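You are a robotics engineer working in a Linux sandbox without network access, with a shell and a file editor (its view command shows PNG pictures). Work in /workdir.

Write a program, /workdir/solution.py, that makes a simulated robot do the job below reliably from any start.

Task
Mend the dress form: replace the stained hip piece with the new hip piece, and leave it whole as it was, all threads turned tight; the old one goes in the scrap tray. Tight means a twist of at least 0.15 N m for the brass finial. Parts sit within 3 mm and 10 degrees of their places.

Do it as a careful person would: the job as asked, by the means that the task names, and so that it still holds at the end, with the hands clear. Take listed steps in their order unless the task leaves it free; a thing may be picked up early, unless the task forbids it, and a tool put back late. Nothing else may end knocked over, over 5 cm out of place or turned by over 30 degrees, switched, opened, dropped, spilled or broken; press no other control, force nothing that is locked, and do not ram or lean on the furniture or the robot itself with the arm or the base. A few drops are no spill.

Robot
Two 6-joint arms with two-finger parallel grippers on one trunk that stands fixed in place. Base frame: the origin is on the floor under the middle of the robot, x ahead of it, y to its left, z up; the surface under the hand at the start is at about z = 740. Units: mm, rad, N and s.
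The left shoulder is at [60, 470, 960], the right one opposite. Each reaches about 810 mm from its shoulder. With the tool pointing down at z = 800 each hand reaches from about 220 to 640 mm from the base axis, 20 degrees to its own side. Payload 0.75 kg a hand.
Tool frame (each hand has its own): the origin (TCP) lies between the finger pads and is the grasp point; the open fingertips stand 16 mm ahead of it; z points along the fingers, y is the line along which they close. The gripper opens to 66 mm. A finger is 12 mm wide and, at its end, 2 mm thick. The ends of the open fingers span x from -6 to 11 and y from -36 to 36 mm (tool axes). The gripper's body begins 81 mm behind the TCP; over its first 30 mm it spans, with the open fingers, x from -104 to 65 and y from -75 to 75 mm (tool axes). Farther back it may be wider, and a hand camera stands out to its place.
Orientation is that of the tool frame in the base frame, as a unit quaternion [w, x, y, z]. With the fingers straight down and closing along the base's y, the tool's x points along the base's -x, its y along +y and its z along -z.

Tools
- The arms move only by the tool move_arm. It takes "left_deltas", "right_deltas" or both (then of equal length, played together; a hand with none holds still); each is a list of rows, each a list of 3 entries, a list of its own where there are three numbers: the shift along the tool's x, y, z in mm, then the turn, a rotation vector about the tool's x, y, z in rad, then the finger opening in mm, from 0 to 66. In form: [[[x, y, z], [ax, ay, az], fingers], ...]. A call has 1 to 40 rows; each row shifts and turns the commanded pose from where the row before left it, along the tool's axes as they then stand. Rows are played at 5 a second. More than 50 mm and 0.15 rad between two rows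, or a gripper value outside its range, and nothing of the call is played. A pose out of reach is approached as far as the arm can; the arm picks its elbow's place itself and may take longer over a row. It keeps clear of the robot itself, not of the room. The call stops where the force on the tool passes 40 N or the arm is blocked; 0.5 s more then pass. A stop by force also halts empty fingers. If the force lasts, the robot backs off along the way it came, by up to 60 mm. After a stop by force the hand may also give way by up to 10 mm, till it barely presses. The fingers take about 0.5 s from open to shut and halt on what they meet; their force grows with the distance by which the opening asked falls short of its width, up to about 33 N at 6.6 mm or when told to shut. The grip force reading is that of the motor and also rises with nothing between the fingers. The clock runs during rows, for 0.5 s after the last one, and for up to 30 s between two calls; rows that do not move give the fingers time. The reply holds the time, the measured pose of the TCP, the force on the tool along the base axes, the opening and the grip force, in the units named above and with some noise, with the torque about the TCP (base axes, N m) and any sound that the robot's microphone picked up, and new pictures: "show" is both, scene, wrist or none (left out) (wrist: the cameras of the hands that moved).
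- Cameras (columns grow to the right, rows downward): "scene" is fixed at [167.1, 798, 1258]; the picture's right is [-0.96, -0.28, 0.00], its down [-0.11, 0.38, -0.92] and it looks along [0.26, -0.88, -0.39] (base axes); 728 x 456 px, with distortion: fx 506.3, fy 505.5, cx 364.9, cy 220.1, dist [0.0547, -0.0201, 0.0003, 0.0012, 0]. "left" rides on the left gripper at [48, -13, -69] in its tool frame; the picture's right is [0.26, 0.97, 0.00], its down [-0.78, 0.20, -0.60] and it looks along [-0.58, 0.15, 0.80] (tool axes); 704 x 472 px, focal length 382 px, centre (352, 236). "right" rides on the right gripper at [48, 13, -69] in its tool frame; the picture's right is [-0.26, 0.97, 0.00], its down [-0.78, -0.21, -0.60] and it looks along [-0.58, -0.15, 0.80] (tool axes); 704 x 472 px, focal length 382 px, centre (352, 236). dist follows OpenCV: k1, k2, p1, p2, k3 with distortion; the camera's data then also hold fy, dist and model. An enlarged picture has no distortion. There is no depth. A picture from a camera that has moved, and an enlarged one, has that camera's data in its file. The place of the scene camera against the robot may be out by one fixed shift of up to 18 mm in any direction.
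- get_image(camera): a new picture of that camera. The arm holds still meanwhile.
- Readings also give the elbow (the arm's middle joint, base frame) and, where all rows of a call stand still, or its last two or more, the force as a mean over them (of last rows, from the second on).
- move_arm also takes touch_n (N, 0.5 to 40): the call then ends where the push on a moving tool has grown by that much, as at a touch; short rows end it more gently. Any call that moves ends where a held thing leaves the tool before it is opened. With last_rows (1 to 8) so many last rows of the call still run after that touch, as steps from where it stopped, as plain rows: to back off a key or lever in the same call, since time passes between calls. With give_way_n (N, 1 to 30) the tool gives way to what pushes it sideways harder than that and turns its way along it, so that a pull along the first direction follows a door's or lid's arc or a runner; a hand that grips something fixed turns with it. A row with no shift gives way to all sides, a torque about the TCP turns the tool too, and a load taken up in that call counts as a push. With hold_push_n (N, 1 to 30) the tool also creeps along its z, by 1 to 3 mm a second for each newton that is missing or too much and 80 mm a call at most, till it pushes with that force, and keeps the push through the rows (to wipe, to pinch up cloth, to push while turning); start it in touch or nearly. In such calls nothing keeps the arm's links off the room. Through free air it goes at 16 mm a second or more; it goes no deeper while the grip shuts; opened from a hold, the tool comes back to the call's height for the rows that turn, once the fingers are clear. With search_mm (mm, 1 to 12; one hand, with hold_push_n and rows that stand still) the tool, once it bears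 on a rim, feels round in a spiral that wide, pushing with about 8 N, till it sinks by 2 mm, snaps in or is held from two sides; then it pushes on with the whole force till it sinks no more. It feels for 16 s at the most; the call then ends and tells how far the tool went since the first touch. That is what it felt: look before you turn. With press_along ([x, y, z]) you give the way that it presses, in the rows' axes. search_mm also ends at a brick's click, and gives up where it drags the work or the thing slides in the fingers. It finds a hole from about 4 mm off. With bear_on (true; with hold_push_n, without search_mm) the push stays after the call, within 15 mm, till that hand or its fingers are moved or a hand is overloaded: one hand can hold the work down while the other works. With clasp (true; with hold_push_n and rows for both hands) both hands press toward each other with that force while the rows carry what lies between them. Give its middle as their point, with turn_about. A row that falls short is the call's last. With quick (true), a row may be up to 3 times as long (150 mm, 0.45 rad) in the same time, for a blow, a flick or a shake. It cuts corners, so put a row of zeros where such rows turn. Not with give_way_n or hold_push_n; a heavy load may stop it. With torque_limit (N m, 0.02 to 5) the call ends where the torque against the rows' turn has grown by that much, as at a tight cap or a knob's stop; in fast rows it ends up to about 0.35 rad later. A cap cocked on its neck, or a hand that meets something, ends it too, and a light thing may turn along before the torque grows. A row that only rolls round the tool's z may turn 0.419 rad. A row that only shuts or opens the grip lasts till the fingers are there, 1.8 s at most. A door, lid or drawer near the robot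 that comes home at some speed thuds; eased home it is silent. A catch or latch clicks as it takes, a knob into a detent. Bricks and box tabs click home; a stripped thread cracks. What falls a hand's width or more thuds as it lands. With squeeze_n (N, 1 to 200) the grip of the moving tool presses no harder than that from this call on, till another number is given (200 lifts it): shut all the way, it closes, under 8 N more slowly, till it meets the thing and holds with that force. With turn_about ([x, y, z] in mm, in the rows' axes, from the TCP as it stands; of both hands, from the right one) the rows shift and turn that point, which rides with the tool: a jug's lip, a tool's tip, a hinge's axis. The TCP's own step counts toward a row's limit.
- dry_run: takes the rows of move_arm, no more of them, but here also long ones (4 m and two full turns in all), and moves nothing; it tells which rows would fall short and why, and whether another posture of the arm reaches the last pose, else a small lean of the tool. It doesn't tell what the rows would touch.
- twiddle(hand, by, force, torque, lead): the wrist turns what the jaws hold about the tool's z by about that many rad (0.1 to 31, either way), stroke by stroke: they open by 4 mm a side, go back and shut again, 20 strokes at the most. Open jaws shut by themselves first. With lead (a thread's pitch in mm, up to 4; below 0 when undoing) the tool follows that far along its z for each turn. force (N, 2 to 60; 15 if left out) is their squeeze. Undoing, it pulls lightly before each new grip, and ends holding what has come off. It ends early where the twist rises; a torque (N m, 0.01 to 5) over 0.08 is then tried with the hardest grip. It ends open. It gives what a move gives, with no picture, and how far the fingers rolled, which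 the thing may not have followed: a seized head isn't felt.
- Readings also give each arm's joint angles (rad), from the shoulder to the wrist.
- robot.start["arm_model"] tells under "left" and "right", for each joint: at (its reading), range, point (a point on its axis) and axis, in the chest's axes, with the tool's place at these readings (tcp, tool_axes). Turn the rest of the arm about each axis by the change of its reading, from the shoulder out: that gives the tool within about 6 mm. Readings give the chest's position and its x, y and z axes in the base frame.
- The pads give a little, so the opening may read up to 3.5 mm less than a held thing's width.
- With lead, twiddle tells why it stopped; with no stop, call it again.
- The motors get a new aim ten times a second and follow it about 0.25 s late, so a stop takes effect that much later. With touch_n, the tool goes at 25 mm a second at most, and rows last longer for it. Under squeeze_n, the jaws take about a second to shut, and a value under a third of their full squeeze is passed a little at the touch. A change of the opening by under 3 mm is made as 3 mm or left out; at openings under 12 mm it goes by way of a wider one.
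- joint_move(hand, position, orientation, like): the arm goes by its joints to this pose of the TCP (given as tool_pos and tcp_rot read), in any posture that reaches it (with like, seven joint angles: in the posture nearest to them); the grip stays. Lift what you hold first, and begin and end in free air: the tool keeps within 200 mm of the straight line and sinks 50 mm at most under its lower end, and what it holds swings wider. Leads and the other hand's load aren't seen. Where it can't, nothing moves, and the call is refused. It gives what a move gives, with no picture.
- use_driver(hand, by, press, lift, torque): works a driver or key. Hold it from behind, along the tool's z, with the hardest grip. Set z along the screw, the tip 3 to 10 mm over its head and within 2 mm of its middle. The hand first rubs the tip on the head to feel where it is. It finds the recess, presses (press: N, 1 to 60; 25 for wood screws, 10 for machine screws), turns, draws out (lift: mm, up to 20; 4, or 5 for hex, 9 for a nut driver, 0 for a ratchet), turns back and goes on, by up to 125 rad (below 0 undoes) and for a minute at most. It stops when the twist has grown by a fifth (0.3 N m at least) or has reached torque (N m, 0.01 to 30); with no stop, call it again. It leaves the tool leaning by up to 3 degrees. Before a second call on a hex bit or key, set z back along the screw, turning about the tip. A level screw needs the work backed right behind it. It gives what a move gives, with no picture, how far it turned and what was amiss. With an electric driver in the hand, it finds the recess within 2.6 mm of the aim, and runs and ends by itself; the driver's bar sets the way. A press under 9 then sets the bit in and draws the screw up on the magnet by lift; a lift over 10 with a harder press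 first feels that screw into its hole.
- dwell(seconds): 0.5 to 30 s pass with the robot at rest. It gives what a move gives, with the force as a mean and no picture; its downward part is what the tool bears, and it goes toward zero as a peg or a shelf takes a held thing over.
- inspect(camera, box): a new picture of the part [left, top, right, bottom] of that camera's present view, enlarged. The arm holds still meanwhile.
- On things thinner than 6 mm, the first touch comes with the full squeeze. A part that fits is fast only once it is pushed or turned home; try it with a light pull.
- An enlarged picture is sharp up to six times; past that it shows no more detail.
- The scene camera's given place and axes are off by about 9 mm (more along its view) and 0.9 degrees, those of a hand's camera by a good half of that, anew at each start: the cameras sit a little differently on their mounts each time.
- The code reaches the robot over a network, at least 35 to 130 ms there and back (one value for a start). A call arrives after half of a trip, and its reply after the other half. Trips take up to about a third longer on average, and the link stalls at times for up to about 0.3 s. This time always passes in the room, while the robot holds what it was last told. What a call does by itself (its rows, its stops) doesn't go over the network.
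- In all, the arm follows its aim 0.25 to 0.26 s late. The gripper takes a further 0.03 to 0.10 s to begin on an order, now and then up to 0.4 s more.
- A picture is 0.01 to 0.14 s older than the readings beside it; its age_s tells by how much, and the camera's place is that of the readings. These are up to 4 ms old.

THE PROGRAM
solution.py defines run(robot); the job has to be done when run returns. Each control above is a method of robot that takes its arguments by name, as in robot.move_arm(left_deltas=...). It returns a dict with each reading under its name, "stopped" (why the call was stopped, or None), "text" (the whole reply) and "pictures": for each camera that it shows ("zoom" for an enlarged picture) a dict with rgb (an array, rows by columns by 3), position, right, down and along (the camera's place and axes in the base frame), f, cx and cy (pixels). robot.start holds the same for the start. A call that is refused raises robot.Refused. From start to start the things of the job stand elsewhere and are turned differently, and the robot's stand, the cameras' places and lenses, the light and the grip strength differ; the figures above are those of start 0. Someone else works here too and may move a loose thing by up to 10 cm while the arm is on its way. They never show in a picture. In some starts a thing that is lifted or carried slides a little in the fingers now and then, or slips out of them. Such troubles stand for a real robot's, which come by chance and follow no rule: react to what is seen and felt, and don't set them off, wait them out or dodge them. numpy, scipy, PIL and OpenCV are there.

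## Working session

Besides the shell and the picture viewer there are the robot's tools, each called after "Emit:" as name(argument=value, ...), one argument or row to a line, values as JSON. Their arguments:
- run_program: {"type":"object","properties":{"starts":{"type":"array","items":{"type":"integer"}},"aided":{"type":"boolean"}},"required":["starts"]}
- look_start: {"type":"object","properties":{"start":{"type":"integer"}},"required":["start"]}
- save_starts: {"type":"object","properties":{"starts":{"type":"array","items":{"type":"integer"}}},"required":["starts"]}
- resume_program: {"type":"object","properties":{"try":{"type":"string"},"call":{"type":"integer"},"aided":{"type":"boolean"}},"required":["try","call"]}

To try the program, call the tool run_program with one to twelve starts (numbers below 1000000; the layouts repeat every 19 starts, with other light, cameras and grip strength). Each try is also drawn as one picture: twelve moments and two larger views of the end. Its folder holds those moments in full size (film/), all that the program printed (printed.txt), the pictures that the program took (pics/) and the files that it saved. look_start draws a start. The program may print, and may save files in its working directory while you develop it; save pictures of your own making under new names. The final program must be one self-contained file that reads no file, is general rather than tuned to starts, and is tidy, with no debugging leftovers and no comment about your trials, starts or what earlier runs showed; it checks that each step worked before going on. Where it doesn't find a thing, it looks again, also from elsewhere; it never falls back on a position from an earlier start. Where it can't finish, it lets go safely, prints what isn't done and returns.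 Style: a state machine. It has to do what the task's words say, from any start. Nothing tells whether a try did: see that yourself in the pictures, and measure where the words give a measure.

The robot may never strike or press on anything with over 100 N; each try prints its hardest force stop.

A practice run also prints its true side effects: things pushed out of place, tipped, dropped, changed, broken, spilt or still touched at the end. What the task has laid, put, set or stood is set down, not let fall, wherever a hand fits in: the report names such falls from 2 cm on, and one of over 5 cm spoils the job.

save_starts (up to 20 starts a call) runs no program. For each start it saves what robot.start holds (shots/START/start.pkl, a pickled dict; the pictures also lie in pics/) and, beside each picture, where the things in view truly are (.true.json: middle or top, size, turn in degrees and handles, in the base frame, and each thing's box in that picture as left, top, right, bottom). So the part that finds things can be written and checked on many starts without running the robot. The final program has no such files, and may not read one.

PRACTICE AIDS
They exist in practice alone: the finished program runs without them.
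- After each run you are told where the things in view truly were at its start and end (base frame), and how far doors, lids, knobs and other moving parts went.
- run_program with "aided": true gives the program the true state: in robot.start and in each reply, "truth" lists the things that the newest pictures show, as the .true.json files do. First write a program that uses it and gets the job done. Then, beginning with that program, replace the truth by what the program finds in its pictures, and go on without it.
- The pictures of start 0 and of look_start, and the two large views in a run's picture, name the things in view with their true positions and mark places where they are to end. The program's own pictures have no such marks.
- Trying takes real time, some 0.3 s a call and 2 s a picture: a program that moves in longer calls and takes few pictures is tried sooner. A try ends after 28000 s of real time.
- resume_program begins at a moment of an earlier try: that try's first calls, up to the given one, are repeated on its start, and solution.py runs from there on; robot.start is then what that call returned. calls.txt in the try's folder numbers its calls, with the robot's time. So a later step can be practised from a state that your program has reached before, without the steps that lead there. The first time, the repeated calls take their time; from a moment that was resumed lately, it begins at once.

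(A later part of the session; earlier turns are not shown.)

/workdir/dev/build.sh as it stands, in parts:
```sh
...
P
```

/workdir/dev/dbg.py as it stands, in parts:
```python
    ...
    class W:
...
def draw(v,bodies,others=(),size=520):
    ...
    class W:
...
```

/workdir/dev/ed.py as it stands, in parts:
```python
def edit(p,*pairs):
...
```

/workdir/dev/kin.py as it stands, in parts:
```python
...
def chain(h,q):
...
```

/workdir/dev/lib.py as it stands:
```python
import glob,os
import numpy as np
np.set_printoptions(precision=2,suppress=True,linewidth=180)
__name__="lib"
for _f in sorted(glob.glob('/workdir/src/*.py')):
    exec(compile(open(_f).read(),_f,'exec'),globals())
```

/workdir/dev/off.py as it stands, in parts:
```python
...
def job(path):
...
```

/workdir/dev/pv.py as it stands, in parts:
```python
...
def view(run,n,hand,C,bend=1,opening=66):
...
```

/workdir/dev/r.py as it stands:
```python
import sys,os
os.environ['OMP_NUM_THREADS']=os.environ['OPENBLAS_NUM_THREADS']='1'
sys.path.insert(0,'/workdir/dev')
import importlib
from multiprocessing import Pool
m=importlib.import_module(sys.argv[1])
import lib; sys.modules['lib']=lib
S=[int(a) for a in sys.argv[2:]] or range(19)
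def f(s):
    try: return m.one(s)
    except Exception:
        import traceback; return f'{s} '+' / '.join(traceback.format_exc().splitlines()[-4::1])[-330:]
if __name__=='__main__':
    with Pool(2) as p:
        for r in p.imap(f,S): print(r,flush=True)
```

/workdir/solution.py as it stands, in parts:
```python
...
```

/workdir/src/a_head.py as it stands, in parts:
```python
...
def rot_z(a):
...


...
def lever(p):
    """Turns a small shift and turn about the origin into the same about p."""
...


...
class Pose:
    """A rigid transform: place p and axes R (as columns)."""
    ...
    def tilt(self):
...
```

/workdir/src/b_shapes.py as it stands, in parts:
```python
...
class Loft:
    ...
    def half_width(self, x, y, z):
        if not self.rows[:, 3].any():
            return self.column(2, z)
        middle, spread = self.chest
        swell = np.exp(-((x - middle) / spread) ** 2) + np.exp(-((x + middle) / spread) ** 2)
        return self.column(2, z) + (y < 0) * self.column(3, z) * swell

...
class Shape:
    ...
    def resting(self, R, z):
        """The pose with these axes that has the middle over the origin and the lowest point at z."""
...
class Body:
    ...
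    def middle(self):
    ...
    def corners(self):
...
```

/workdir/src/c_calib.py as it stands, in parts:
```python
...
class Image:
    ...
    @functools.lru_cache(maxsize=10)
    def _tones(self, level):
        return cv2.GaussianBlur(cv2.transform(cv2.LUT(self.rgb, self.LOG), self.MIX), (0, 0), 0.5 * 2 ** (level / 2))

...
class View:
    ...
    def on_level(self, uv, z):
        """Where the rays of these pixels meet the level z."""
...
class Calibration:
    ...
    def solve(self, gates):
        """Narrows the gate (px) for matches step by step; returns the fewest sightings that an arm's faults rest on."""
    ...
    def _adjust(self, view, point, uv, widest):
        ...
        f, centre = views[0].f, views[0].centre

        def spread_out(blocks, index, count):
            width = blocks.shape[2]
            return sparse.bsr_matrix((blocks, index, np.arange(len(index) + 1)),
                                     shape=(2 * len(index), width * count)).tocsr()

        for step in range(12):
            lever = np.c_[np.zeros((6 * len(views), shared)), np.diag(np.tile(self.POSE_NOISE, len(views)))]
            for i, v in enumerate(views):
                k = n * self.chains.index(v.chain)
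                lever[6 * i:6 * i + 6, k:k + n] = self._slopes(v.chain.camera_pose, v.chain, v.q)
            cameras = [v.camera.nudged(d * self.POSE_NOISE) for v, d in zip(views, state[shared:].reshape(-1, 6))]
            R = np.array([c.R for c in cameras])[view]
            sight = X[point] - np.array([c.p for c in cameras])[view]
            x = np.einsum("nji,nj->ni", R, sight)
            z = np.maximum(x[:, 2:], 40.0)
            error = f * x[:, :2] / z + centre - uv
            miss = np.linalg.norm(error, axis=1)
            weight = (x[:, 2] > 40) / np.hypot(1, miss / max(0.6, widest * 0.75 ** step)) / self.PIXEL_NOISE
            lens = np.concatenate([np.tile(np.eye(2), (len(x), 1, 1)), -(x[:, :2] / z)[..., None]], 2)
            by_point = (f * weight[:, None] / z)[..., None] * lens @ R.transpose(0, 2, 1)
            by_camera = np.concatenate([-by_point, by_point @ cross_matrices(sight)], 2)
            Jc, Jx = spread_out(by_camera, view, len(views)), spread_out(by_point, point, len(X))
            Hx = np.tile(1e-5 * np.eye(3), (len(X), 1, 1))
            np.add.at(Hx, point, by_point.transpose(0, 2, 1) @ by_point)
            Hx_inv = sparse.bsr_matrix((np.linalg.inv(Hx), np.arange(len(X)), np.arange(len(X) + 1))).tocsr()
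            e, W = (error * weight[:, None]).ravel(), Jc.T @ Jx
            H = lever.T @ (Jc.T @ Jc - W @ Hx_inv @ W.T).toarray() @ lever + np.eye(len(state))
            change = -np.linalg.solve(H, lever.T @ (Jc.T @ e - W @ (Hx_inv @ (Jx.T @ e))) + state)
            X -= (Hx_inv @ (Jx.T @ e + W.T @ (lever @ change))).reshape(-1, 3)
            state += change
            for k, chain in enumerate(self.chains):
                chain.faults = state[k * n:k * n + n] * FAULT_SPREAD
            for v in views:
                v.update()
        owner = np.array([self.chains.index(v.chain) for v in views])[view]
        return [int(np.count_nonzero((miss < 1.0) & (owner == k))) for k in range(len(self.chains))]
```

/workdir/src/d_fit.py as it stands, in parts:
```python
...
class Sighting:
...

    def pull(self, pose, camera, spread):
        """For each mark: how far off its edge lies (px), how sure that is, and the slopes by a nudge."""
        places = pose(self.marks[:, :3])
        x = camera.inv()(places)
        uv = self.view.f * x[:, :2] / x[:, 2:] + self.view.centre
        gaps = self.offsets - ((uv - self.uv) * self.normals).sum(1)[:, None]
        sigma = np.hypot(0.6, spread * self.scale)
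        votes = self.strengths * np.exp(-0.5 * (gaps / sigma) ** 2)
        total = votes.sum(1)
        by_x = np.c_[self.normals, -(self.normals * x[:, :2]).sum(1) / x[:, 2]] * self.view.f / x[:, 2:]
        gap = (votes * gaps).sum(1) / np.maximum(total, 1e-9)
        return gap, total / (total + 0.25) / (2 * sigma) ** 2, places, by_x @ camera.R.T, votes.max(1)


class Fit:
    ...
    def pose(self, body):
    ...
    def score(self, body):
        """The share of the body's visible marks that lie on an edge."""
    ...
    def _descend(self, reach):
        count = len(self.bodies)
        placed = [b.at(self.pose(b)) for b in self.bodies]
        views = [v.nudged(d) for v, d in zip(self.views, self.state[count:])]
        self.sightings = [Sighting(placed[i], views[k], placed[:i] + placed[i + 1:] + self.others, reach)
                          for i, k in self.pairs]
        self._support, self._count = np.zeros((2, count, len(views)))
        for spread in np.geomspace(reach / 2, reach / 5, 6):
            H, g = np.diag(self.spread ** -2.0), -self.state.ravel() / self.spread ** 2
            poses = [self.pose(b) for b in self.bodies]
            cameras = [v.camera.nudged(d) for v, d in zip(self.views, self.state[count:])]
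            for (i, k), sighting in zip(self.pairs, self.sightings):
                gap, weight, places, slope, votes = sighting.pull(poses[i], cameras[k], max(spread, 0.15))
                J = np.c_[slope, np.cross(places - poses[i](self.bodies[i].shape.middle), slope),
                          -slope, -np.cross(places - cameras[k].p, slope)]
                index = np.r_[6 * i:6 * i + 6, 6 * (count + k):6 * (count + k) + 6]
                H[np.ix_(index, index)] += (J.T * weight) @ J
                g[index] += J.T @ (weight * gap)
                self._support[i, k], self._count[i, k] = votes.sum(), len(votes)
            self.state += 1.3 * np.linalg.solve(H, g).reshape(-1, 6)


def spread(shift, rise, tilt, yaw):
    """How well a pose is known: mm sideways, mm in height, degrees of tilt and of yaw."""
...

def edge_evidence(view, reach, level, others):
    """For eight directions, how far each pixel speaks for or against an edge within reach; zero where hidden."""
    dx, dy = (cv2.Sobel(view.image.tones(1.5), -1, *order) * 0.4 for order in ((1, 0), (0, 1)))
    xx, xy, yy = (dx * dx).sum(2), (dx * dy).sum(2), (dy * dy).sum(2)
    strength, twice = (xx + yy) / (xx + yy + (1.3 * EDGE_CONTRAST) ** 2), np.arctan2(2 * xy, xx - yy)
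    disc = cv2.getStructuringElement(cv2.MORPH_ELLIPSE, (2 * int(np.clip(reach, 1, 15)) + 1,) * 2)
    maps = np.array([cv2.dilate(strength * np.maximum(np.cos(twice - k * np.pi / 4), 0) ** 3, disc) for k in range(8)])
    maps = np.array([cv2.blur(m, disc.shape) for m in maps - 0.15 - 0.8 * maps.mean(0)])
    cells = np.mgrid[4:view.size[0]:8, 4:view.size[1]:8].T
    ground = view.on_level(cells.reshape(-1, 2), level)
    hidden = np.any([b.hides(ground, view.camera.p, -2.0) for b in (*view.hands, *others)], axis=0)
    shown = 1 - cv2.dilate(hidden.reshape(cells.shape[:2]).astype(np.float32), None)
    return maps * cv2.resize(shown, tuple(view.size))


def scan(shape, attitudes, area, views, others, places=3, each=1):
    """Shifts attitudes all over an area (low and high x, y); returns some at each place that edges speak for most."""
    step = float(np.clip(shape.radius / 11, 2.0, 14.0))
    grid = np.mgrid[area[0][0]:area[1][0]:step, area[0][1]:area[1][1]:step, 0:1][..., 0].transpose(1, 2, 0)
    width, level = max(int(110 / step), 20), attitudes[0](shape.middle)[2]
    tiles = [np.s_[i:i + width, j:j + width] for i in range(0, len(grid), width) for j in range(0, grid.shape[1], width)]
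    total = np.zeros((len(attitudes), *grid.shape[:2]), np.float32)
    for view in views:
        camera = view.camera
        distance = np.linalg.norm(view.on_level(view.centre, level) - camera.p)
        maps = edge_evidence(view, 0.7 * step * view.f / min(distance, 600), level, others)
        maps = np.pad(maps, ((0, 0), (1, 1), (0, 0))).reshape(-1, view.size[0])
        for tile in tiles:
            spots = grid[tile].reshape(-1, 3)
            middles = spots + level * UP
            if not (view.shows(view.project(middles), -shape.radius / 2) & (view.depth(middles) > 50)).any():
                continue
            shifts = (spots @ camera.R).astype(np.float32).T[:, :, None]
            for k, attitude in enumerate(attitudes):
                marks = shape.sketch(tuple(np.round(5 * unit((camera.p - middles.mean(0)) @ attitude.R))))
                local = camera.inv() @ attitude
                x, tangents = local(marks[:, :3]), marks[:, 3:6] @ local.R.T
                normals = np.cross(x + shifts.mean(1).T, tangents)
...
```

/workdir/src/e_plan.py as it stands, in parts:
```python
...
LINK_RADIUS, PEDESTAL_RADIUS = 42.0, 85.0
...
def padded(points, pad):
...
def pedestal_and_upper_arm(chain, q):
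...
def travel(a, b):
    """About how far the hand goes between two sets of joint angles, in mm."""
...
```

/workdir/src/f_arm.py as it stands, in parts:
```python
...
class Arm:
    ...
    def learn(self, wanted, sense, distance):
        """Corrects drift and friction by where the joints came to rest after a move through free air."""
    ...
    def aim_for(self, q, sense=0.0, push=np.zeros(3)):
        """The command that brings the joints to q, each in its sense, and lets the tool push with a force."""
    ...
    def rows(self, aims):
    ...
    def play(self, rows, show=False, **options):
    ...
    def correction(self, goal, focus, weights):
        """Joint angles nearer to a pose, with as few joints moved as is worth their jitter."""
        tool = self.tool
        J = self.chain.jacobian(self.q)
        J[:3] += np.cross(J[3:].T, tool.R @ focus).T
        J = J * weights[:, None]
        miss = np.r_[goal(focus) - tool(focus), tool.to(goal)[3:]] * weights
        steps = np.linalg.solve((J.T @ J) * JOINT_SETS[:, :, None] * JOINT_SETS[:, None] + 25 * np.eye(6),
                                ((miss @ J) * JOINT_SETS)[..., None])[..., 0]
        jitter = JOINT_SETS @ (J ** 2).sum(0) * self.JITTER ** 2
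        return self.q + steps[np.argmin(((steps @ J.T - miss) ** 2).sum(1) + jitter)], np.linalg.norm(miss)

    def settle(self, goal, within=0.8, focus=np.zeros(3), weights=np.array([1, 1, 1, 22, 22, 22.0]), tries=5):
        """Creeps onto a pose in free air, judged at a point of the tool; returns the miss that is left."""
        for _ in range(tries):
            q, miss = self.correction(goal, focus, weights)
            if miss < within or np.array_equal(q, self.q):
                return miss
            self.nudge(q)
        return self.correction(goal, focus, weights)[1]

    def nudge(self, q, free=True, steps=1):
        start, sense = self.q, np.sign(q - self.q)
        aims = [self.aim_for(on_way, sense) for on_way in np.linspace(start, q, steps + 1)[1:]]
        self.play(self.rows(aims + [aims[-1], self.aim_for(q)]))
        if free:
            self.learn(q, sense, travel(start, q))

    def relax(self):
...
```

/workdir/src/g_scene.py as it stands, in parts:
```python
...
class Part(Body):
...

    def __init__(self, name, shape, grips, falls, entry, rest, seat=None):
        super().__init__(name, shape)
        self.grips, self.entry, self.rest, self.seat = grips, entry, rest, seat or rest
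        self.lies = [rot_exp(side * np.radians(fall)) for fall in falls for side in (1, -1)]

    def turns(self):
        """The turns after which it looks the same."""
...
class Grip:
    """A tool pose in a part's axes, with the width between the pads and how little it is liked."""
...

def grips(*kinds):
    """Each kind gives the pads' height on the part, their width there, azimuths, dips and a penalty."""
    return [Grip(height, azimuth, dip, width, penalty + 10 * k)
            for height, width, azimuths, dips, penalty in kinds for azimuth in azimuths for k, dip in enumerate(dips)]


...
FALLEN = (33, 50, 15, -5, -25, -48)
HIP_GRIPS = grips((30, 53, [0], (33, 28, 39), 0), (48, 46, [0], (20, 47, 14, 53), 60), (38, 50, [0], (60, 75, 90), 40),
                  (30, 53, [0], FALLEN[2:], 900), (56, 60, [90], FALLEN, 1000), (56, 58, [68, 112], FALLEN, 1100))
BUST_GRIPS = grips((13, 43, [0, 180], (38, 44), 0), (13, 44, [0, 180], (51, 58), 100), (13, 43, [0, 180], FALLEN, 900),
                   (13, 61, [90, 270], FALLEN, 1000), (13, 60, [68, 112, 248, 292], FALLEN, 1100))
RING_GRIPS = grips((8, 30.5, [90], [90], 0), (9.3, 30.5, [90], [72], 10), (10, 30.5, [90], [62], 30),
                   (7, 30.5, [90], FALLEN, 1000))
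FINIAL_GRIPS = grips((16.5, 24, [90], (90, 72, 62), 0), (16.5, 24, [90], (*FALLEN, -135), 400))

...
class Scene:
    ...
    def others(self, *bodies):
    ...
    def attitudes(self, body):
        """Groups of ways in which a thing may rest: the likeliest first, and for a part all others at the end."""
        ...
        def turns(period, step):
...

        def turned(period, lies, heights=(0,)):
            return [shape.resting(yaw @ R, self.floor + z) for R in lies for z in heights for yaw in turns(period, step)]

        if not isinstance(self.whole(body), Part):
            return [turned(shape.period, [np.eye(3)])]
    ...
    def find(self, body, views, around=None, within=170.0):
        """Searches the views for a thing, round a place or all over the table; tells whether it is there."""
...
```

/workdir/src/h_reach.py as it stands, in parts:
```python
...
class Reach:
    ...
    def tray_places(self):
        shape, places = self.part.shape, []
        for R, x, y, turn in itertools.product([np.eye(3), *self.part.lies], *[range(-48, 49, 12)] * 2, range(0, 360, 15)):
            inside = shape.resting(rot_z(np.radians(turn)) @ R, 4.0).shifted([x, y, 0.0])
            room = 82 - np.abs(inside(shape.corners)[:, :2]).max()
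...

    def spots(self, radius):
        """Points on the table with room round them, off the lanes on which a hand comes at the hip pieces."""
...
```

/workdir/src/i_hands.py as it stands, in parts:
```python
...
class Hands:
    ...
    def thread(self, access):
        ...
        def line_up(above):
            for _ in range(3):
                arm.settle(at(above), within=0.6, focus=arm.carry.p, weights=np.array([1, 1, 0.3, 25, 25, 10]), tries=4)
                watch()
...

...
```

```bash
cd /workdir/dev && cat > t_lost.py <<'P'
from pv import *
from off import job
CASES=[('036_start13','s199.pkl','old',(237,238,240,241),(345,-140,774)),('036_start11','s295.pkl','bust',(340,341,342,343),(543,-142,768))]
def one(i):
    run,d,name,pics,true=CASES[i];J=job(f'{run}/{d}');sc=J.scene;b=getattr(sc,name);C={a.hand:a.chain for a in J.rig.arms}
    for a in J.rig.arms: a.held=None
    V=[view(run,n,'right',C) for n in pics];place=np.r_[b.pose.p[:2],sc.floor];sc.put(b,None)
    t=time.time();ok=sc.find(b,V,place);o=f'{run} {ok} {time.time()-t:.0f}s'
    if ok:
        o+=f' {b.middle.round(0)} true {true} tilt {b.pose.tilt():.0f} score {Fit({b:spread(1,1,1,1)},V,sc.others(b),3).score(b):.2f}'
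    import dbg
    cv2.imwrite(f'/workdir/v/lost{i}.jpg',np.vstack([np.hstack([dbg.draw(v,[b] if ok else [],sc.others(b)) for v in V[k:k+2]]) for k in (0,2)]))
    return o
P
cd /workdir/dev && python3 r.py t_lost 0 1; rm -rf f log.txt servo.pkl
```

```text
036_start13 True 7s [ 351. -144.  773.] true (345, -140, 774) tilt 106 score 0.65
036_start11 True 12s [ 538. -146.  766.] true (543, -142, 768) tilt 87 score 0.69
```

View /workdir/v/lost1.jpg

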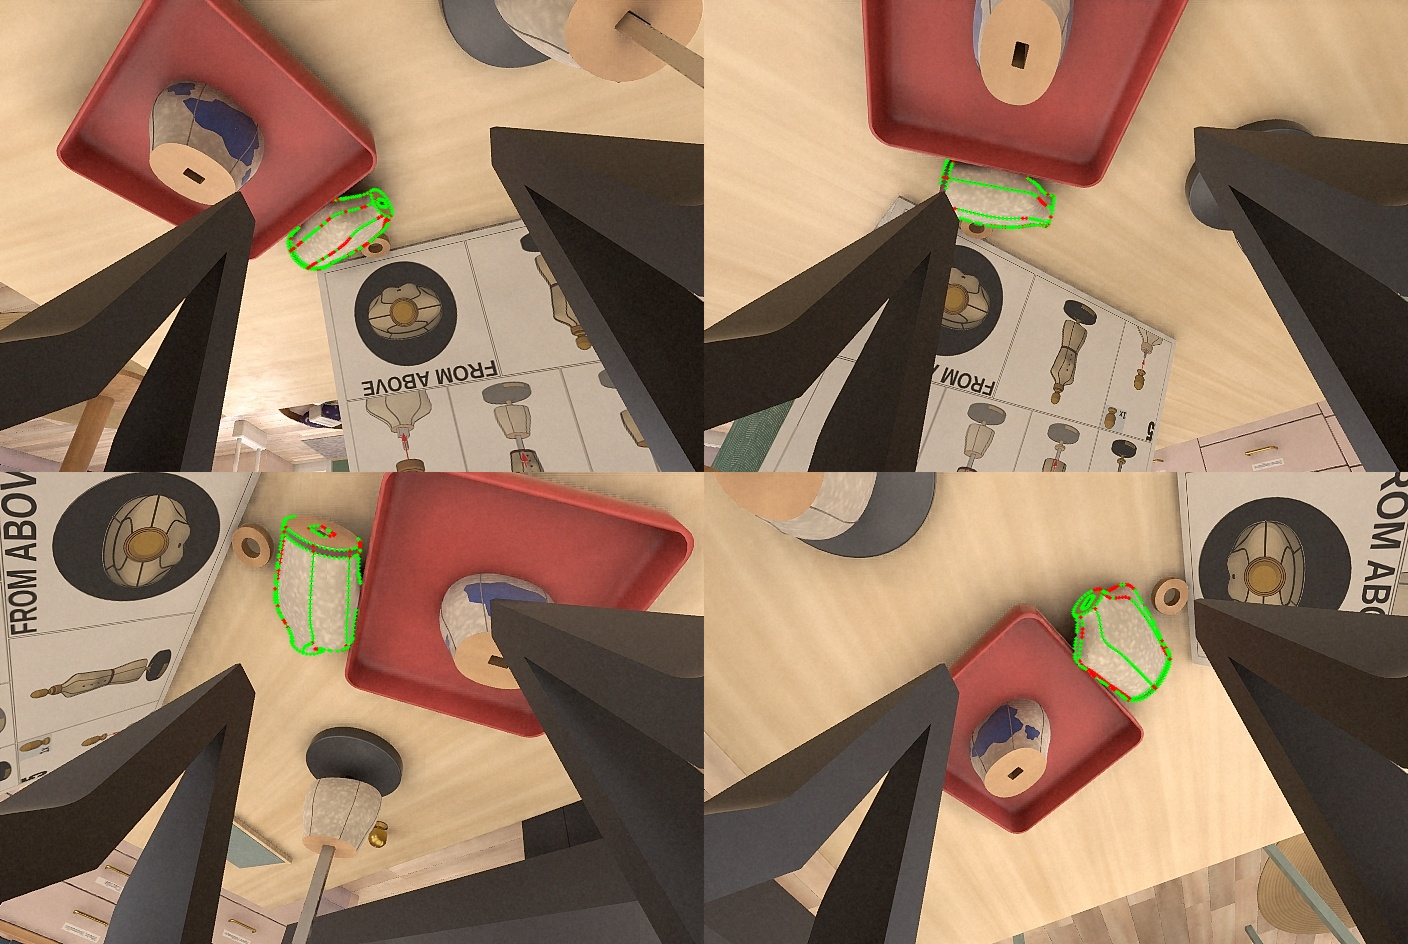

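```bash
cd /workdir/dev && cat t_lie.py; (time python3 r.py t_plan) 2>&1 | cut -c1-220
```

```text
"plans for parts that lie at random places"
from t_plan import *
def advance(J,until):
    sc=J.scene;o=''
    for k in range(12):
        if J.decide() is not State.TAKE or until(J): return o
        part=J.part;a=Reach(sc,part).way_to_take();sc.stack.pop(part,None)
        a.arm.q=mirrored(a.arm,HOME)
        if sc.route(a.arm,a.backed) is None: o+='NOROUTE'
        part.pose=a.place;a.arm.q=a.q;a.arm.hold(part);a.arm.q=a.lifted
        b=Reach(sc,part).way_to_put(a.arm,a.grip);a.arm.held=None;part.pose=b.place;a.arm.q=mirrored(a.arm,HOME)
        if sc.on_post(b.place): sc.mount(part)
        o+=f" {a.arm.hand[0]}{a.grip.dip}>{'P' if sc.on_post(b.place) else 'T' if sc.in_tray(part) else 'S'}{'l'*int(part.pose.tilt()>30)}"
    return o+' LOOP'
def one(s):
    J=mk(s);sc=J.scene;sc.stack.pop(sc.finial);rng=np.random.default_rng(s);out=[]
    for part in (sc.old,sc.new,sc.bust,sc.ring,sc.finial):
        advance(J,lambda J:J.part is part and (part is sc.old or not sc.on_post(sc.old.pose)))
        keep=({b:b.pose for b in sc.bodies},dict(sc.stack))
        for k in range(4 if part is sc.finial else 1):
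            sc.stack.pop(part,None)
            while 1:
                p=np.r_[sc.stand.pose.p[:2]+rng.normal(0,[100,200]),0]
                part.pose=part.shape.resting(rot_z(rng.random()*6.28)@(rot_y(np.pi) if k>1 else part.lies[rng.integers(len(part.lies))]),sc.floor).shifted(p)
                if sc.table_top[0][0]+40<p[0]<700 and abs(p[1])<480 and min(b.distance(part.corners).min() for b in sc.others(part))>3: break
            t=time.time()
            try: o=advance(J,lambda J:J.part is not part)
            except Trouble as e: o=' FAIL'
            near=min((b.distance(part.corners).min(),b.name) for b in sc.others(part))
            out.append(f'{part.name[:3]}{np.int32(p[:2])}{o}'+(f' ({near[1][:5]} {near[0]:.0f})' if 'FAIL' in o else '')+(f' {time.time()-t:.0f}s' if time.time()-t>10 else ''))
            for b in sc.bodies: b.pose=keep[0][b]
            sc.stack=dict(keep[1])
    return f'{s} '+' | '.join(out)
0 [ 168 -592  932  628] turn l dip80 160 |fin l72 31>133 [440 418] |nec l72 29>247 [288 -76] |bus r44 35>213 [ 554 -228] |sta r33 164>18 T |new l47 217>92 P |bus r44 37>22 P |nec l72 57>18 P |fin l72 26>26 P TIGHTEN 9s
1 [ 166 -697  934  526] turn r dip90 210 |fin r72 27>111 [440   0] |nec r90 18>149 [ 516 -456] |bus r38 17>239 [ 478 -190] |sta r33 19>11 T |new l47 179>357 P |bus r38 33>10 P |nec r90 29>14 P |fin r72 35>21 P TIGHTEN 6s
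2 [ 196 -649  970  578] turn l dip72 160 |fin r72 33>153 [ 402 -418] |nec l72 31>178 [516 418] |bus r38 29>231 [ 554 -456] |sta r33 88>20 T |new l33 23>16 P |bus r38 26>14 P |nec l72 47>26 P |fin r72 25>30 P TIGHTEN 10s
3 [ 195 -638  968  587] turn r dip80 160 |fin r72 31>136 [ 554 -418] |nec l62 67>143 [516  76] |bus l44 38>235 [326 418] |sta r33 99>18 T |new l33 25>55 P |bus l44 38>35 P |nec l62 76>51 P 4s |fin r72 27>22 P TIGHTEN 12s
4 [ 203 -647  977  579] turn l dip90 210 |fin l72 32>83 [554 152] |nec r72 37>98 [516 -76] |bus r38 22>220 [ 516 -190] |sta r33 23>17 T |new l33 20>11 P |bus r38 28>10 P |nec r72 60>19 P |fin l72 32>17 P TIGHTEN 5s
5 [ 194 -547  969  680] turn l dip72 140 |fin l72 33>155 [440 190] |nec r72 32>182 [ 554 -418] |bus r38 181>273 [ 402 -418] |sta r33 97>12 T |new l33 55>636 [326 152] |new r20 106>92 P |bus r38 23>178 P |nec r72 48>25 P 
6 [ 208 -641  979  583] turn l dip90 210 |fin l90 20>73 [478 114] |nec r72 35>95 [440 -38] |bus l38 19>240 [554 190] |sta r33 47>14 T |new l33 21>11 P |bus l38 25>11 P |nec r72 54>17 P |fin l90 28>9 P TIGHTEN 6s
7 [ 201 -745  966  476] turn r dip90 200 |fin r90 22>155 [ 516 -190] |nec r90 22>181 [288   0] |bus l38 70>226 [554 342] |sta r33 40>15 T |new l90 158>504 [402 380] |new l33 19>89 P |bus l38 24>59 P |nec r90 38>6 P |fin 
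8 [ 248 -648  933  575] turn l dip72 140 |fin l72 33>144 [364 -38] |nec l72 30>229 [326  76] |bus r38 57>301 [ 554 -456] |sta r33 82>18 T |new l33 24>10 P |bus r38 24>49 P |nec l72 52>19 P |fin l72 35>16 P TIGHTEN 8s
9 [ 169 -488  937  735] turn l dip80 160 |fin l72 30>97 [554 266] |nec l72 29>211 [326  38] |bus l58 128>492 [554 418] |sta l20 259>103 T |new l53 208>497 P |bus l58 130>120 P |nec l72 53>17 P |fin l72 29>17 P TIGHTEN 8s
10 [ 193 -537  962  686] turn l dip80 180 |fin l72 31>70 [326  38] |nec l72 28>162 [326 -76] |bus l38 18>298 [554 456] |sta l33 20>578 [440 -38] |sta r39 46>25 T |new l33 36>16 P |bus l38 23>11 P |nec l72 64>18 P |fin l7
11 [ 195 -544  965  680] turn l dip72 160 |fin r72 46>154 [ 554 -380] |nec r72 36>189 [ 326 -418] |bus l38 24>317 [288 114] |sta r20 235>93 T |new l33 157>62 P |bus l38 25>8 P |nec r72 47>36 P |fin r72 27>35 P TIGHTEN 10
12 [ 167 -489  929  730] turn l dip90 200 |fin l90 15>118 [554 380] |nec l72 23>152 [440   0] |bus r38 27>179 [ 516 -304] |sta r33 39>22 T |new l33 26>11 P |bus r38 28>15 P |nec l72 60>24 P |fin l90 19>14 P TIGHTEN 5s
13 [ 184 -600  960  627] turn l dip90 200 |fin l90 21>67 [478 114] |nec l90 21>114 [516 266] |bus r44 37>217 [ 288 -114] |sta r33 81>21 T |new l47 257>182 P |bus r44 35>20 P |nec l90 32>9 P |fin l90 26>8 P TIGHTEN 6s
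14 [ 203 -641  967  580] turn l dip72 120 |fin l72 33>93 [326 114] |nec l72 32>171 [326   0] |bus r44 34>163 [ 554 -380] |sta r47 114>84 T |new l33 23>27 P |bus r44 35>24 P |nec l72 54>19 P 4s |fin l72 29>23 P TIGHTEN 9s
15 [ 241 -539 1020  690] turn l dip90 210 |fin l72 29>75 [364   0] |nec l90 22>198 [326 114] |bus l38 18>310 [364 228] |sta l20 80>306 T |new l33 31>16 P |bus l38 27>12 P |nec l90 33>11 P |fin l72 33>16 P TIGHTEN 5s
16 [ 199 -645  964  576] turn l dip72 120 |fin l72 32>73 [326  76] |nec l72 31>215 [364 152] |bus r44 175>188 [ 554 -418] |sta r39 349>37 T |new l90 184>820 [288 -38] |new r39 43>333 P |bus r44 34>163 P |nec l72 50>23 P 
17 [ 248 -706  923  523] turn r dip72 120 |fin r72 33>102 [ 554 -190] |nec r72 31>224 [326   0] |bus l38 24>296 [440 418] |sta r33 21>13 T |new l33 43>30 P |bus l38 24>15 P |nec r72 54>16 P |fin r72 31>17 P TIGHTEN 5s
18 [ 254 -690  911  530] turn r dip72 120 |fin r72 33>108 [ 554 -380] |nec r72 32>157 [ 364 -152] |bus l44 93>232 [554  76] |sta l39 339>547 [364 -38] |sta r39 42>33 T |new l39 88>327 P |bus l44 61>73 P |nec r72 50>23 P 

real	1m21.832s
user	2m33.018s
sys	0m0.370s
```

```bash
cd /workdir/dev && (time timeout 560 python3 r.py t_lie) 2>&1 | cut -c1-330
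```

```text
0 sta[340 -60] r15>T | new[506 294] l-25>Sl l33>P | bus[474 -62] r-5>Sl r33>S r44>P | nec[449 194] l33>P | fin[500 -44] r33>P | fin[ 614 -165] r33>P | fin[433 377] l-48>Sl l33>P | fin[645 349] l-48>Sl l33>P
1 sta[342  58] r14>T | new[398 -16] l14>P | bus[259  13] l33>S l58>P 13s | nec[ 229 -157] r-5>P | fin[ 311 -207] FAIL (scrap 9) | fin[397 -41] r-5>P | fin[257  69] l-48>Sl l33>P | fin[ 399 -110] r-48>Sl r33>P
2 sta[546 229] l-25>Sl l33>T | new[445 412] l15>P | bus[474 145] l-5>Sl l33>S l38>P | nec[324  49] l-5>P | fin[ 290 -214] r15>P | fin[479 207] l33>P | fin[488  18] l-48>Sl l33>P | fin[289 130] l-48>Sl l33>P
3 sta[ 322 -136] r-5>Tl | new[523 -97] r-25>Sl r33>P | bus[582  51] l-5>Sl l33>P | nec[398 118] l15>P | fin[437  76] l33>P | fin[ 332 -391] r15>P | fin[ 498 -146] r-48>Sl r33>P | fin[502 -19] l-48>Sl l33>P
4 sta[536 101] l33>S r33>T | new[ 346 -138] r-5>Sl r33>P | bus[358 187] l33>S l38>P | nec[308 -83] r-5>P | fin[328 -19] FAIL (stand 6) | fin[247 312] l33>P | fin[ 500 -117] r-48>Sl r33>P | fin[584  10] l-48>Sl l33>P
5 sta[508  29] r15>T | new[316 157] l15>P | bus[ 271 -183] r33>S r38>P | nec[ 415 -338] r33>P | fin[332 -89] r-5>P | fin[296 -26] r-5>P | fin[ 466 -391] r-48>Sl r33>P | fin[284  14] l-48>Sl l33>P
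6 sta[397 427] l33>S r60>T | new[421 431] l33>P | bus[ 430 -109] r33>P | nec[ 327 -100] r-5>P | fin[276 289] l-5>P | fin[331 421] l33>P | fin[362  91] l-48>Sl r33>P | fin[ 290 -228] r-48>Sl l33>P
7 sta[403  60] r28>T | new[ 512 -240] FAIL (finia 16) | bus[251  92] l15>P | nec[341 321] l33>P | fin[413  36] l-5>P | fin[338 -38] l-48>Sl l33>P | fin[ 273 -237] r-48>Sl r33>P | fin[531  58] l-48>Sl l33>P
8 sta[ 303 -185] r28>T | new[393  21] l-48>Sl r33>P | bus[295 392] l33>S l38>P | nec[632 393] l-5>P | fin[ 325 -185] r33>P | fin[564 279] l-5>P | fin[ 461 -144] r-48>Sl l33>P | fin[ 361 -158] r-48>Sl r33>P
9 sta[386 146] l28>T | new[549 153] l-25>Sl l14>P | bus[428 260] l15>P | nec[ 543 -136] r33>P | fin[283 -20] r-5>P | fin[358  36] l-5>P | fin[405 162] l-48>Sl l33>P | fin[470 217] l-48>Sl l33>P
10 sta[364 -30] r20>T | new[393  46] r-48>Sl r33>S l39>P | bus[ 377 -111] r15>P | nec[457 200] l33>P | fin[363 -37] r15>P | fin[288  30] r33>P | fin[290 148] l-48>Sl l33>P | fin[482 423] l-48>Sl l33>P
11 sta[368 -80] r15>T | new[392 174] l33>P | bus[388 161] l33>S l38>P | nec[360 117] l15>P | fin[382 162] l33>P | fin[246 103] l15>P | fin[316 -68] r-48>Sl r33>P | fin[248  32] l-48>Sl l33>P
12 sta[455 -60] l33>T | new[288 303] l28>P | bus[259  81] l15>Sl l33>P | nec[234 124] FAIL (stand 22) | fin[239 -89] r-5>P | fin[475 262] l33>P | fin[389 155] l-48>Sl l33>P | fin[355 102] l-48>Sl l33>P
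13 sta[307 -48] r-48>Tl | new[374 -43] r-5>Sl r33>P | bus[ 226 -306] r33>S r38>P | nec[410  99] l-5>P | fin[ 277 -194] r15>P | fin[327 147] l33>P | fin[236 162] FAIL (spare 48) | fin[300 181] l-48>Sl l33>P
14 sta[ 548 -128] r-48>Tl | new[530 271] FAIL (spare 4) | bus[391 141] l15>P | nec[266 -62] l-5>P | fin[494 182] l15>P | fin[538 -67] r33>P | fin[379  52] l-48>Sl l33>P | fin[580  61] FAIL (leafl 14)
15 sta[338 -42] r-5>Tl | new[583  25] FAIL (stand 67) | bus[325 185] l15>P | nec[ 439 -310] r33>P | fin[474 234] l-25>P | fin[350 448] l15>P | fin[664 205] l-48>Sl l33>P | fin[572 -69] r-48>Sl r33>P
16 sta[618 209] l15>S r60>T | new[ 601 -200] r33>S r39>P | bus[ 592 -156] r33>S r44>P | nec[ 652 -331] r33>P | fin[591 372] l33>P | fin[601 132] l-48>Sl l33>P | fin[663 335] l-48>Sl l33>P | fin[ 318 -101] l-48>Sl l33>P
17 sta[563  15] FAIL (stand 32) | new[ 545 -457] r14>P | bus[ 512 -146] r-5>Sl r33>S r38>P | nec[522 -30] FAIL (stand 3) | fin[ 559 -233] r15>P | fin[632 -99] FAIL (leafl 21) | fin[ 470 -125] r-48>Sl l33>P | fin[339  35] l-48>Sl l33>P
18 sta[557 228] l28>S r75>T | new[606   9] FAIL (bust  22) | bus[609   7] FAIL (leafl 57) | nec[499 -15] l33>P | fin[ 501 -247] r33>P | fin[434  45] l-5>P | fin[480  85] l-48>Sl l33>P | fin[ 500 -181] r-48>Sl r33>P

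real	3m37.558s
user	6m53.103s
sys	0m0.369s
```

```bash
cd /workdir && dev/build.sh && awk 'length>120 {print FILENAME": "FNR": "$0}' src/*.py
```

```text
used once: ['__call__', '__enter__', '__exit__', '__lt__', '__matmul__', 'decide', 'recover']
long: [(844, 125), (896, 121), (946, 121), (1536, 121), (1563, 124), (1755, 123), (1778, 122), (2266, 123), (2304, 121)]
2480 lines
src/d_fit.py: 98:         return self._support[self.bodies.index(body)].sum() / max(self._count[self.bodies.index(body)].sum(), self.FEW_MARKS)
src/d_fit.py: 150:     tiles = [np.s_[i:i + width, j:j + width] for i in range(0, len(grid), width) for j in range(0, grid.shape[1], width)]
src/e_plan.py: 22:     return np.r_[pedestal_and_upper_arm(chain, q + chain.faults[:6]), padded(np.linspace(elbow, wrist, 12), LINK_RADIUS),
src/g_scene.py: 264:             return [shape.resting(yaw @ R, self.floor + z) for R in lies for z in heights for yaw in turns(period, step)]
src/g_scene.py: 291:                     yield scan(shape, attitudes[2], (place - shape.radius / 2, place + shape.radius / 2), views, tall, 1, 5)
src/h_reach.py: 86:         for R, x, y, turn in itertools.product([np.eye(3), *self.part.lies], *[range(-48, 49, 12)] * 2, range(0, 360, 15)):
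src/h_reach.py: 109:         return [(Pose(spot, rot_z(turn)), cost) for spot, cost in self.spots(np.abs(self.part.shape.corners[:, :2]).max())
src/i_hands.py: 413:         self.arm.settle(self.pose(azimuth), within=1.0, focus=Grip.PAD, weights=np.array([1, 1, 0.5, 22, 22, 10]), tries=3)
src/i_hands.py: 451:         """Turns till the twist is there or the pads keep slipping; returns the twist beyond the wrist's own friction."""
```

```bash
cd /workdir/dev && python3 - <<'P'
from ed import edit
edit('src/d_fit.py',
('''        return self._support[self.bodies.index(body)].sum() / max(self._count[self.bodies.index(body)].sum(), self.FEW_MARKS)
''','''        k = self.bodies.index(body)
        return self._support[k].sum() / max(self._count[k].sum(), self.FEW_MARKS)
'''),
('''    width, level = max(int(110 / step), 20), attitudes[0](shape.middle)[2]
    tiles = [np.s_[i:i + width, j:j + width] for i in range(0, len(grid), width) for j in range(0, grid.shape[1], width)]
''','''    width, height = max(int(110 / step), 20), attitudes[0](shape.middle)[2]
    tiles = [np.s_[i:i + width, j:j + width] for i, j in itertools.product(*(range(0, n, width) for n in grid.shape[:2]))]
'''),
('view.on_level(view.centre, level)','view.on_level(view.centre, height)'),
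('min(distance, 600), level, others)','min(distance, 600), height, others)'),
('spots + level * UP','spots + height * UP'),
('def edge_evidence(view, reach, level, others)','def edge_evidence(view, reach, height, others)'),
('view.on_level(cells.reshape(-1, 2), level)','view.on_level(cells.reshape(-1, 2), height)'),
('def pull(self, pose, camera, spread):','def pull(self, pose, camera, tolerance):'),
('np.hypot(0.6, spread * self.scale)','np.hypot(0.6, tolerance * self.scale)'),
('for spread in np.geomspace','for tolerance in np.geomspace'),
('max(spread, 0.15))','max(tolerance, 0.15))'),
('''    tiles = [np.s_[i:i + width, j:j + width] for i, j in itertools.product(*(range(0, n, width) for n in grid.shape[:2]))]
''','''    tiles = [np.s_[i:i + width, j:j + width]
             for i in range(0, grid.shape[0], width) for j in range(0, grid.shape[1], width)]
'''))
edit('src/e_plan.py',
('''    return np.r_[pedestal_and_upper_arm(chain, q + chain.faults[:6]), padded(np.linspace(elbow, wrist, 12), LINK_RADIUS),
''','''    return np.r_[pedestal_and_upper_arm(chain, q + chain.faults[:6]),
                 padded(np.linspace(elbow, wrist, 12), LINK_RADIUS),
'''))
edit('src/b_shapes.py',('''        middle, spread = self.chest
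        swell = np.exp(-((x - middle) / spread) ** 2) + np.exp(-((x + middle) / spread) ** 2)
''','''        middle, breadth = self.chest
        swell = np.exp(-((x - middle) / breadth) ** 2) + np.exp(-((x + middle) / breadth) ** 2)
'''))
edit('src/c_calib.py',('lever = np.c_[','by_state = np.c_['),('lever[6 * i','by_state[6 * i'),
('H = lever.T @ (Jc.T @ Jc - W @ Hx_inv @ W.T).toarray() @ lever +','H = by_state.T @ (Jc.T @ Jc - W @ Hx_inv @ W.T).toarray() @ by_state +'),
('solve(H, lever.T @','solve(H, by_state.T @'),('(lever @ change)','(by_state @ change)'),
('def _tones(self, level):','def _tones(self, grade):'),('0.5 * 2 ** (level / 2)','0.5 * 2 ** (grade / 2)'))
edit('src/g_scene.py',
('''        def turned(period, lies, heights=(0,)):
            return [shape.resting(yaw @ R, self.floor + z) for R in lies for z in heights for yaw in turns(period, step)]
''','''        def turned(period, lies, heights=(0,)):
            return [shape.resting(yaw @ R, self.floor + z)
                    for R, z, yaw in itertools.product(lies, heights, turns(period, step))]
'''),
('''                    yield scan(shape, attitudes[2], (place - shape.radius / 2, place + shape.radius / 2), views, tall, 1, 5)
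''','''                    near = place - shape.radius / 2, place + shape.radius / 2
                    yield scan(shape, attitudes[2], near, views, tall, places=1, each=5)
'''),
('def __init__(self, name, shape, grips, falls, entry','def __init__(self, name, shape, grips, falls, entry'),
('def grips(*kinds):','def grips_of(*kinds):'),
('''HIP_GRIPS = grips((30, 53, [0], (33, 28, 39), 0), (48, 46, [0], (20, 47, 14, 53), 60), (38, 50, [0], (60, 75, 90), 40),
                  (30, 53, [0], FALLEN[2:], 900), (56, 60, [90], FALLEN, 1000), (56, 58, [68, 112], FALLEN, 1100))
BUST_GRIPS = grips((13, 43, [0, 180], (38, 44), 0), (13, 44, [0, 180], (51, 58), 100), (13, 43, [0, 180], FALLEN, 900),
                   (13, 61, [90, 270], FALLEN, 1000), (13, 60, [68, 112, 248, 292], FALLEN, 1100))
RING_GRIPS = grips((8, 30.5, [90], [90], 0), (9.3, 30.5, [90], [72], 10), (10, 30.5, [90], [62], 30),
                   (7, 30.5, [90], FALLEN, 1000))
FINIAL_GRIPS = grips((16.5''','''HIP_GRIPS = grips_of((30, 53, [0], (33, 28, 39), 0), (48, 46, [0], (20, 47, 14, 53), 60),
                     (38, 50, [0], (60, 75, 90), 40), (30, 53, [0], FALLEN[2:], 900),
                     (56, 60, [90], FALLEN, 1000), (56, 58, [68, 112], FALLEN, 1100))
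BUST_GRIPS = grips_of((13, 43, [0, 180], (38, 44), 0), (13, 44, [0, 180], (51, 58), 100),
                      (13, 43, [0, 180], FALLEN, 900), (13, 61, [90, 270], FALLEN, 1000),
                      (13, 60, [68, 112, 248, 292], FALLEN, 1100))
RING_GRIPS = grips_of((8, 30.5, [90], [90], 0), (9.3, 30.5, [90], [72], 10), (10, 30.5, [90], [62], 30),
                      (7, 30.5, [90], FALLEN, 1000))
FINIAL_GRIPS = grips_of((16.5'''))
edit('src/h_reach.py',
('''        shape, places = self.part.shape, []
        for R, x, y, turn in itertools.product([np.eye(3), *self.part.lies], *[range(-48, 49, 12)] * 2, range(0, 360, 15)):
''','''        shape, places, offsets = self.part.shape, [], range(-48, 49, 12)
        for R, x, y, turn in itertools.product([np.eye(3), *self.part.lies], offsets, offsets, range(0, 360, 15)):
'''),
('''        return [(Pose(spot, rot_z(turn)), cost) for spot, cost in self.spots(np.abs(self.part.shape.corners[:, :2]).max())
                for turn in np.radians(range(0, 360, 24))]
''','''        spots = self.spots(np.abs(self.part.shape.corners[:, :2]).max())
        return [(Pose(spot, rot_z(turn)), cost) for spot, cost in spots for turn in np.radians(range(0, 360, 24))]
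'''))
edit('src/i_hands.py',
('''        self.arm.settle(self.pose(azimuth), within=1.0, focus=Grip.PAD, weights=np.array([1, 1, 0.5, 22, 22, 10]), tries=3)
''','''        self.arm.settle(self.pose(azimuth), within=1.0, focus=Grip.PAD, weights=(1, 1, 0.5, 22, 22, 10), tries=3)
'''),
('weights=np.array([1, 1, 0.3, 25, 25, 10])','weights=(1, 1, 0.3, 25, 25, 10)'),
("returns the twist beyond the wrist's own friction.","returns the twist beyond the wrist's friction."))
edit('src/f_arm.py',('weights=np.array([1, 1, 1, 22, 22, 22.0])','weights=(1, 1, 1, 22, 22, 22)'),
('self.correction(goal, focus, weights)','self.correction(goal, focus, weights)'),
('J = J * weights[:, None]','J = np.diag(weights) @ J'),
('''    def nudge(self, q, free=True, steps=1):
        start, sense = self.q, np.sign(q - self.q)
        aims = [self.aim_for(on_way, sense) for on_way in np.linspace(start, q, steps + 1)[1:]]
        self.play(self.rows(aims + [aims[-1], self.aim_for(q)]))
        if free:
            self.learn(q, sense, travel(start, q))
''','''    def nudge(self, q):
        start, sense = self.q, np.sign(q - self.q)
        self.play(self.rows([self.aim_for(q, sense)] * 2 + [self.aim_for(q)]))
        self.learn(q, sense, travel(start, q))
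'''))
P
cd .. ; grep -n "nudge(" src/*.py | grep -v nudged; dev/build.sh; python3 -m pyflakes solution.py 2>&1 | head
```

```text
src/f_arm.py:160:            self.nudge(q)
src/f_arm.py:163:    def nudge(self, q):
used once: ['__call__', '__enter__', '__exit__', '__lt__', '__matmul__', 'decide', 'recover']
long: []
2485 lines
python3.13: No module named pyflakes
```

```bash
cd /workdir && mkdir -p snap/src_10 && cp src/*.py snap/src_10/ && cp solution.py snap/solution_037.py && python3 -c "
import solution; print('ok')" && rm -rf __pycache__; free -m; df -h /workdir | tail -1
```

```text
ok
               total        used        free      shared  buff/cache   available
Mem:            3984         390        3260          13         585        3594
Swap:              0           0           0
/dev/vda        252G  7.8G   74G  10% /
```

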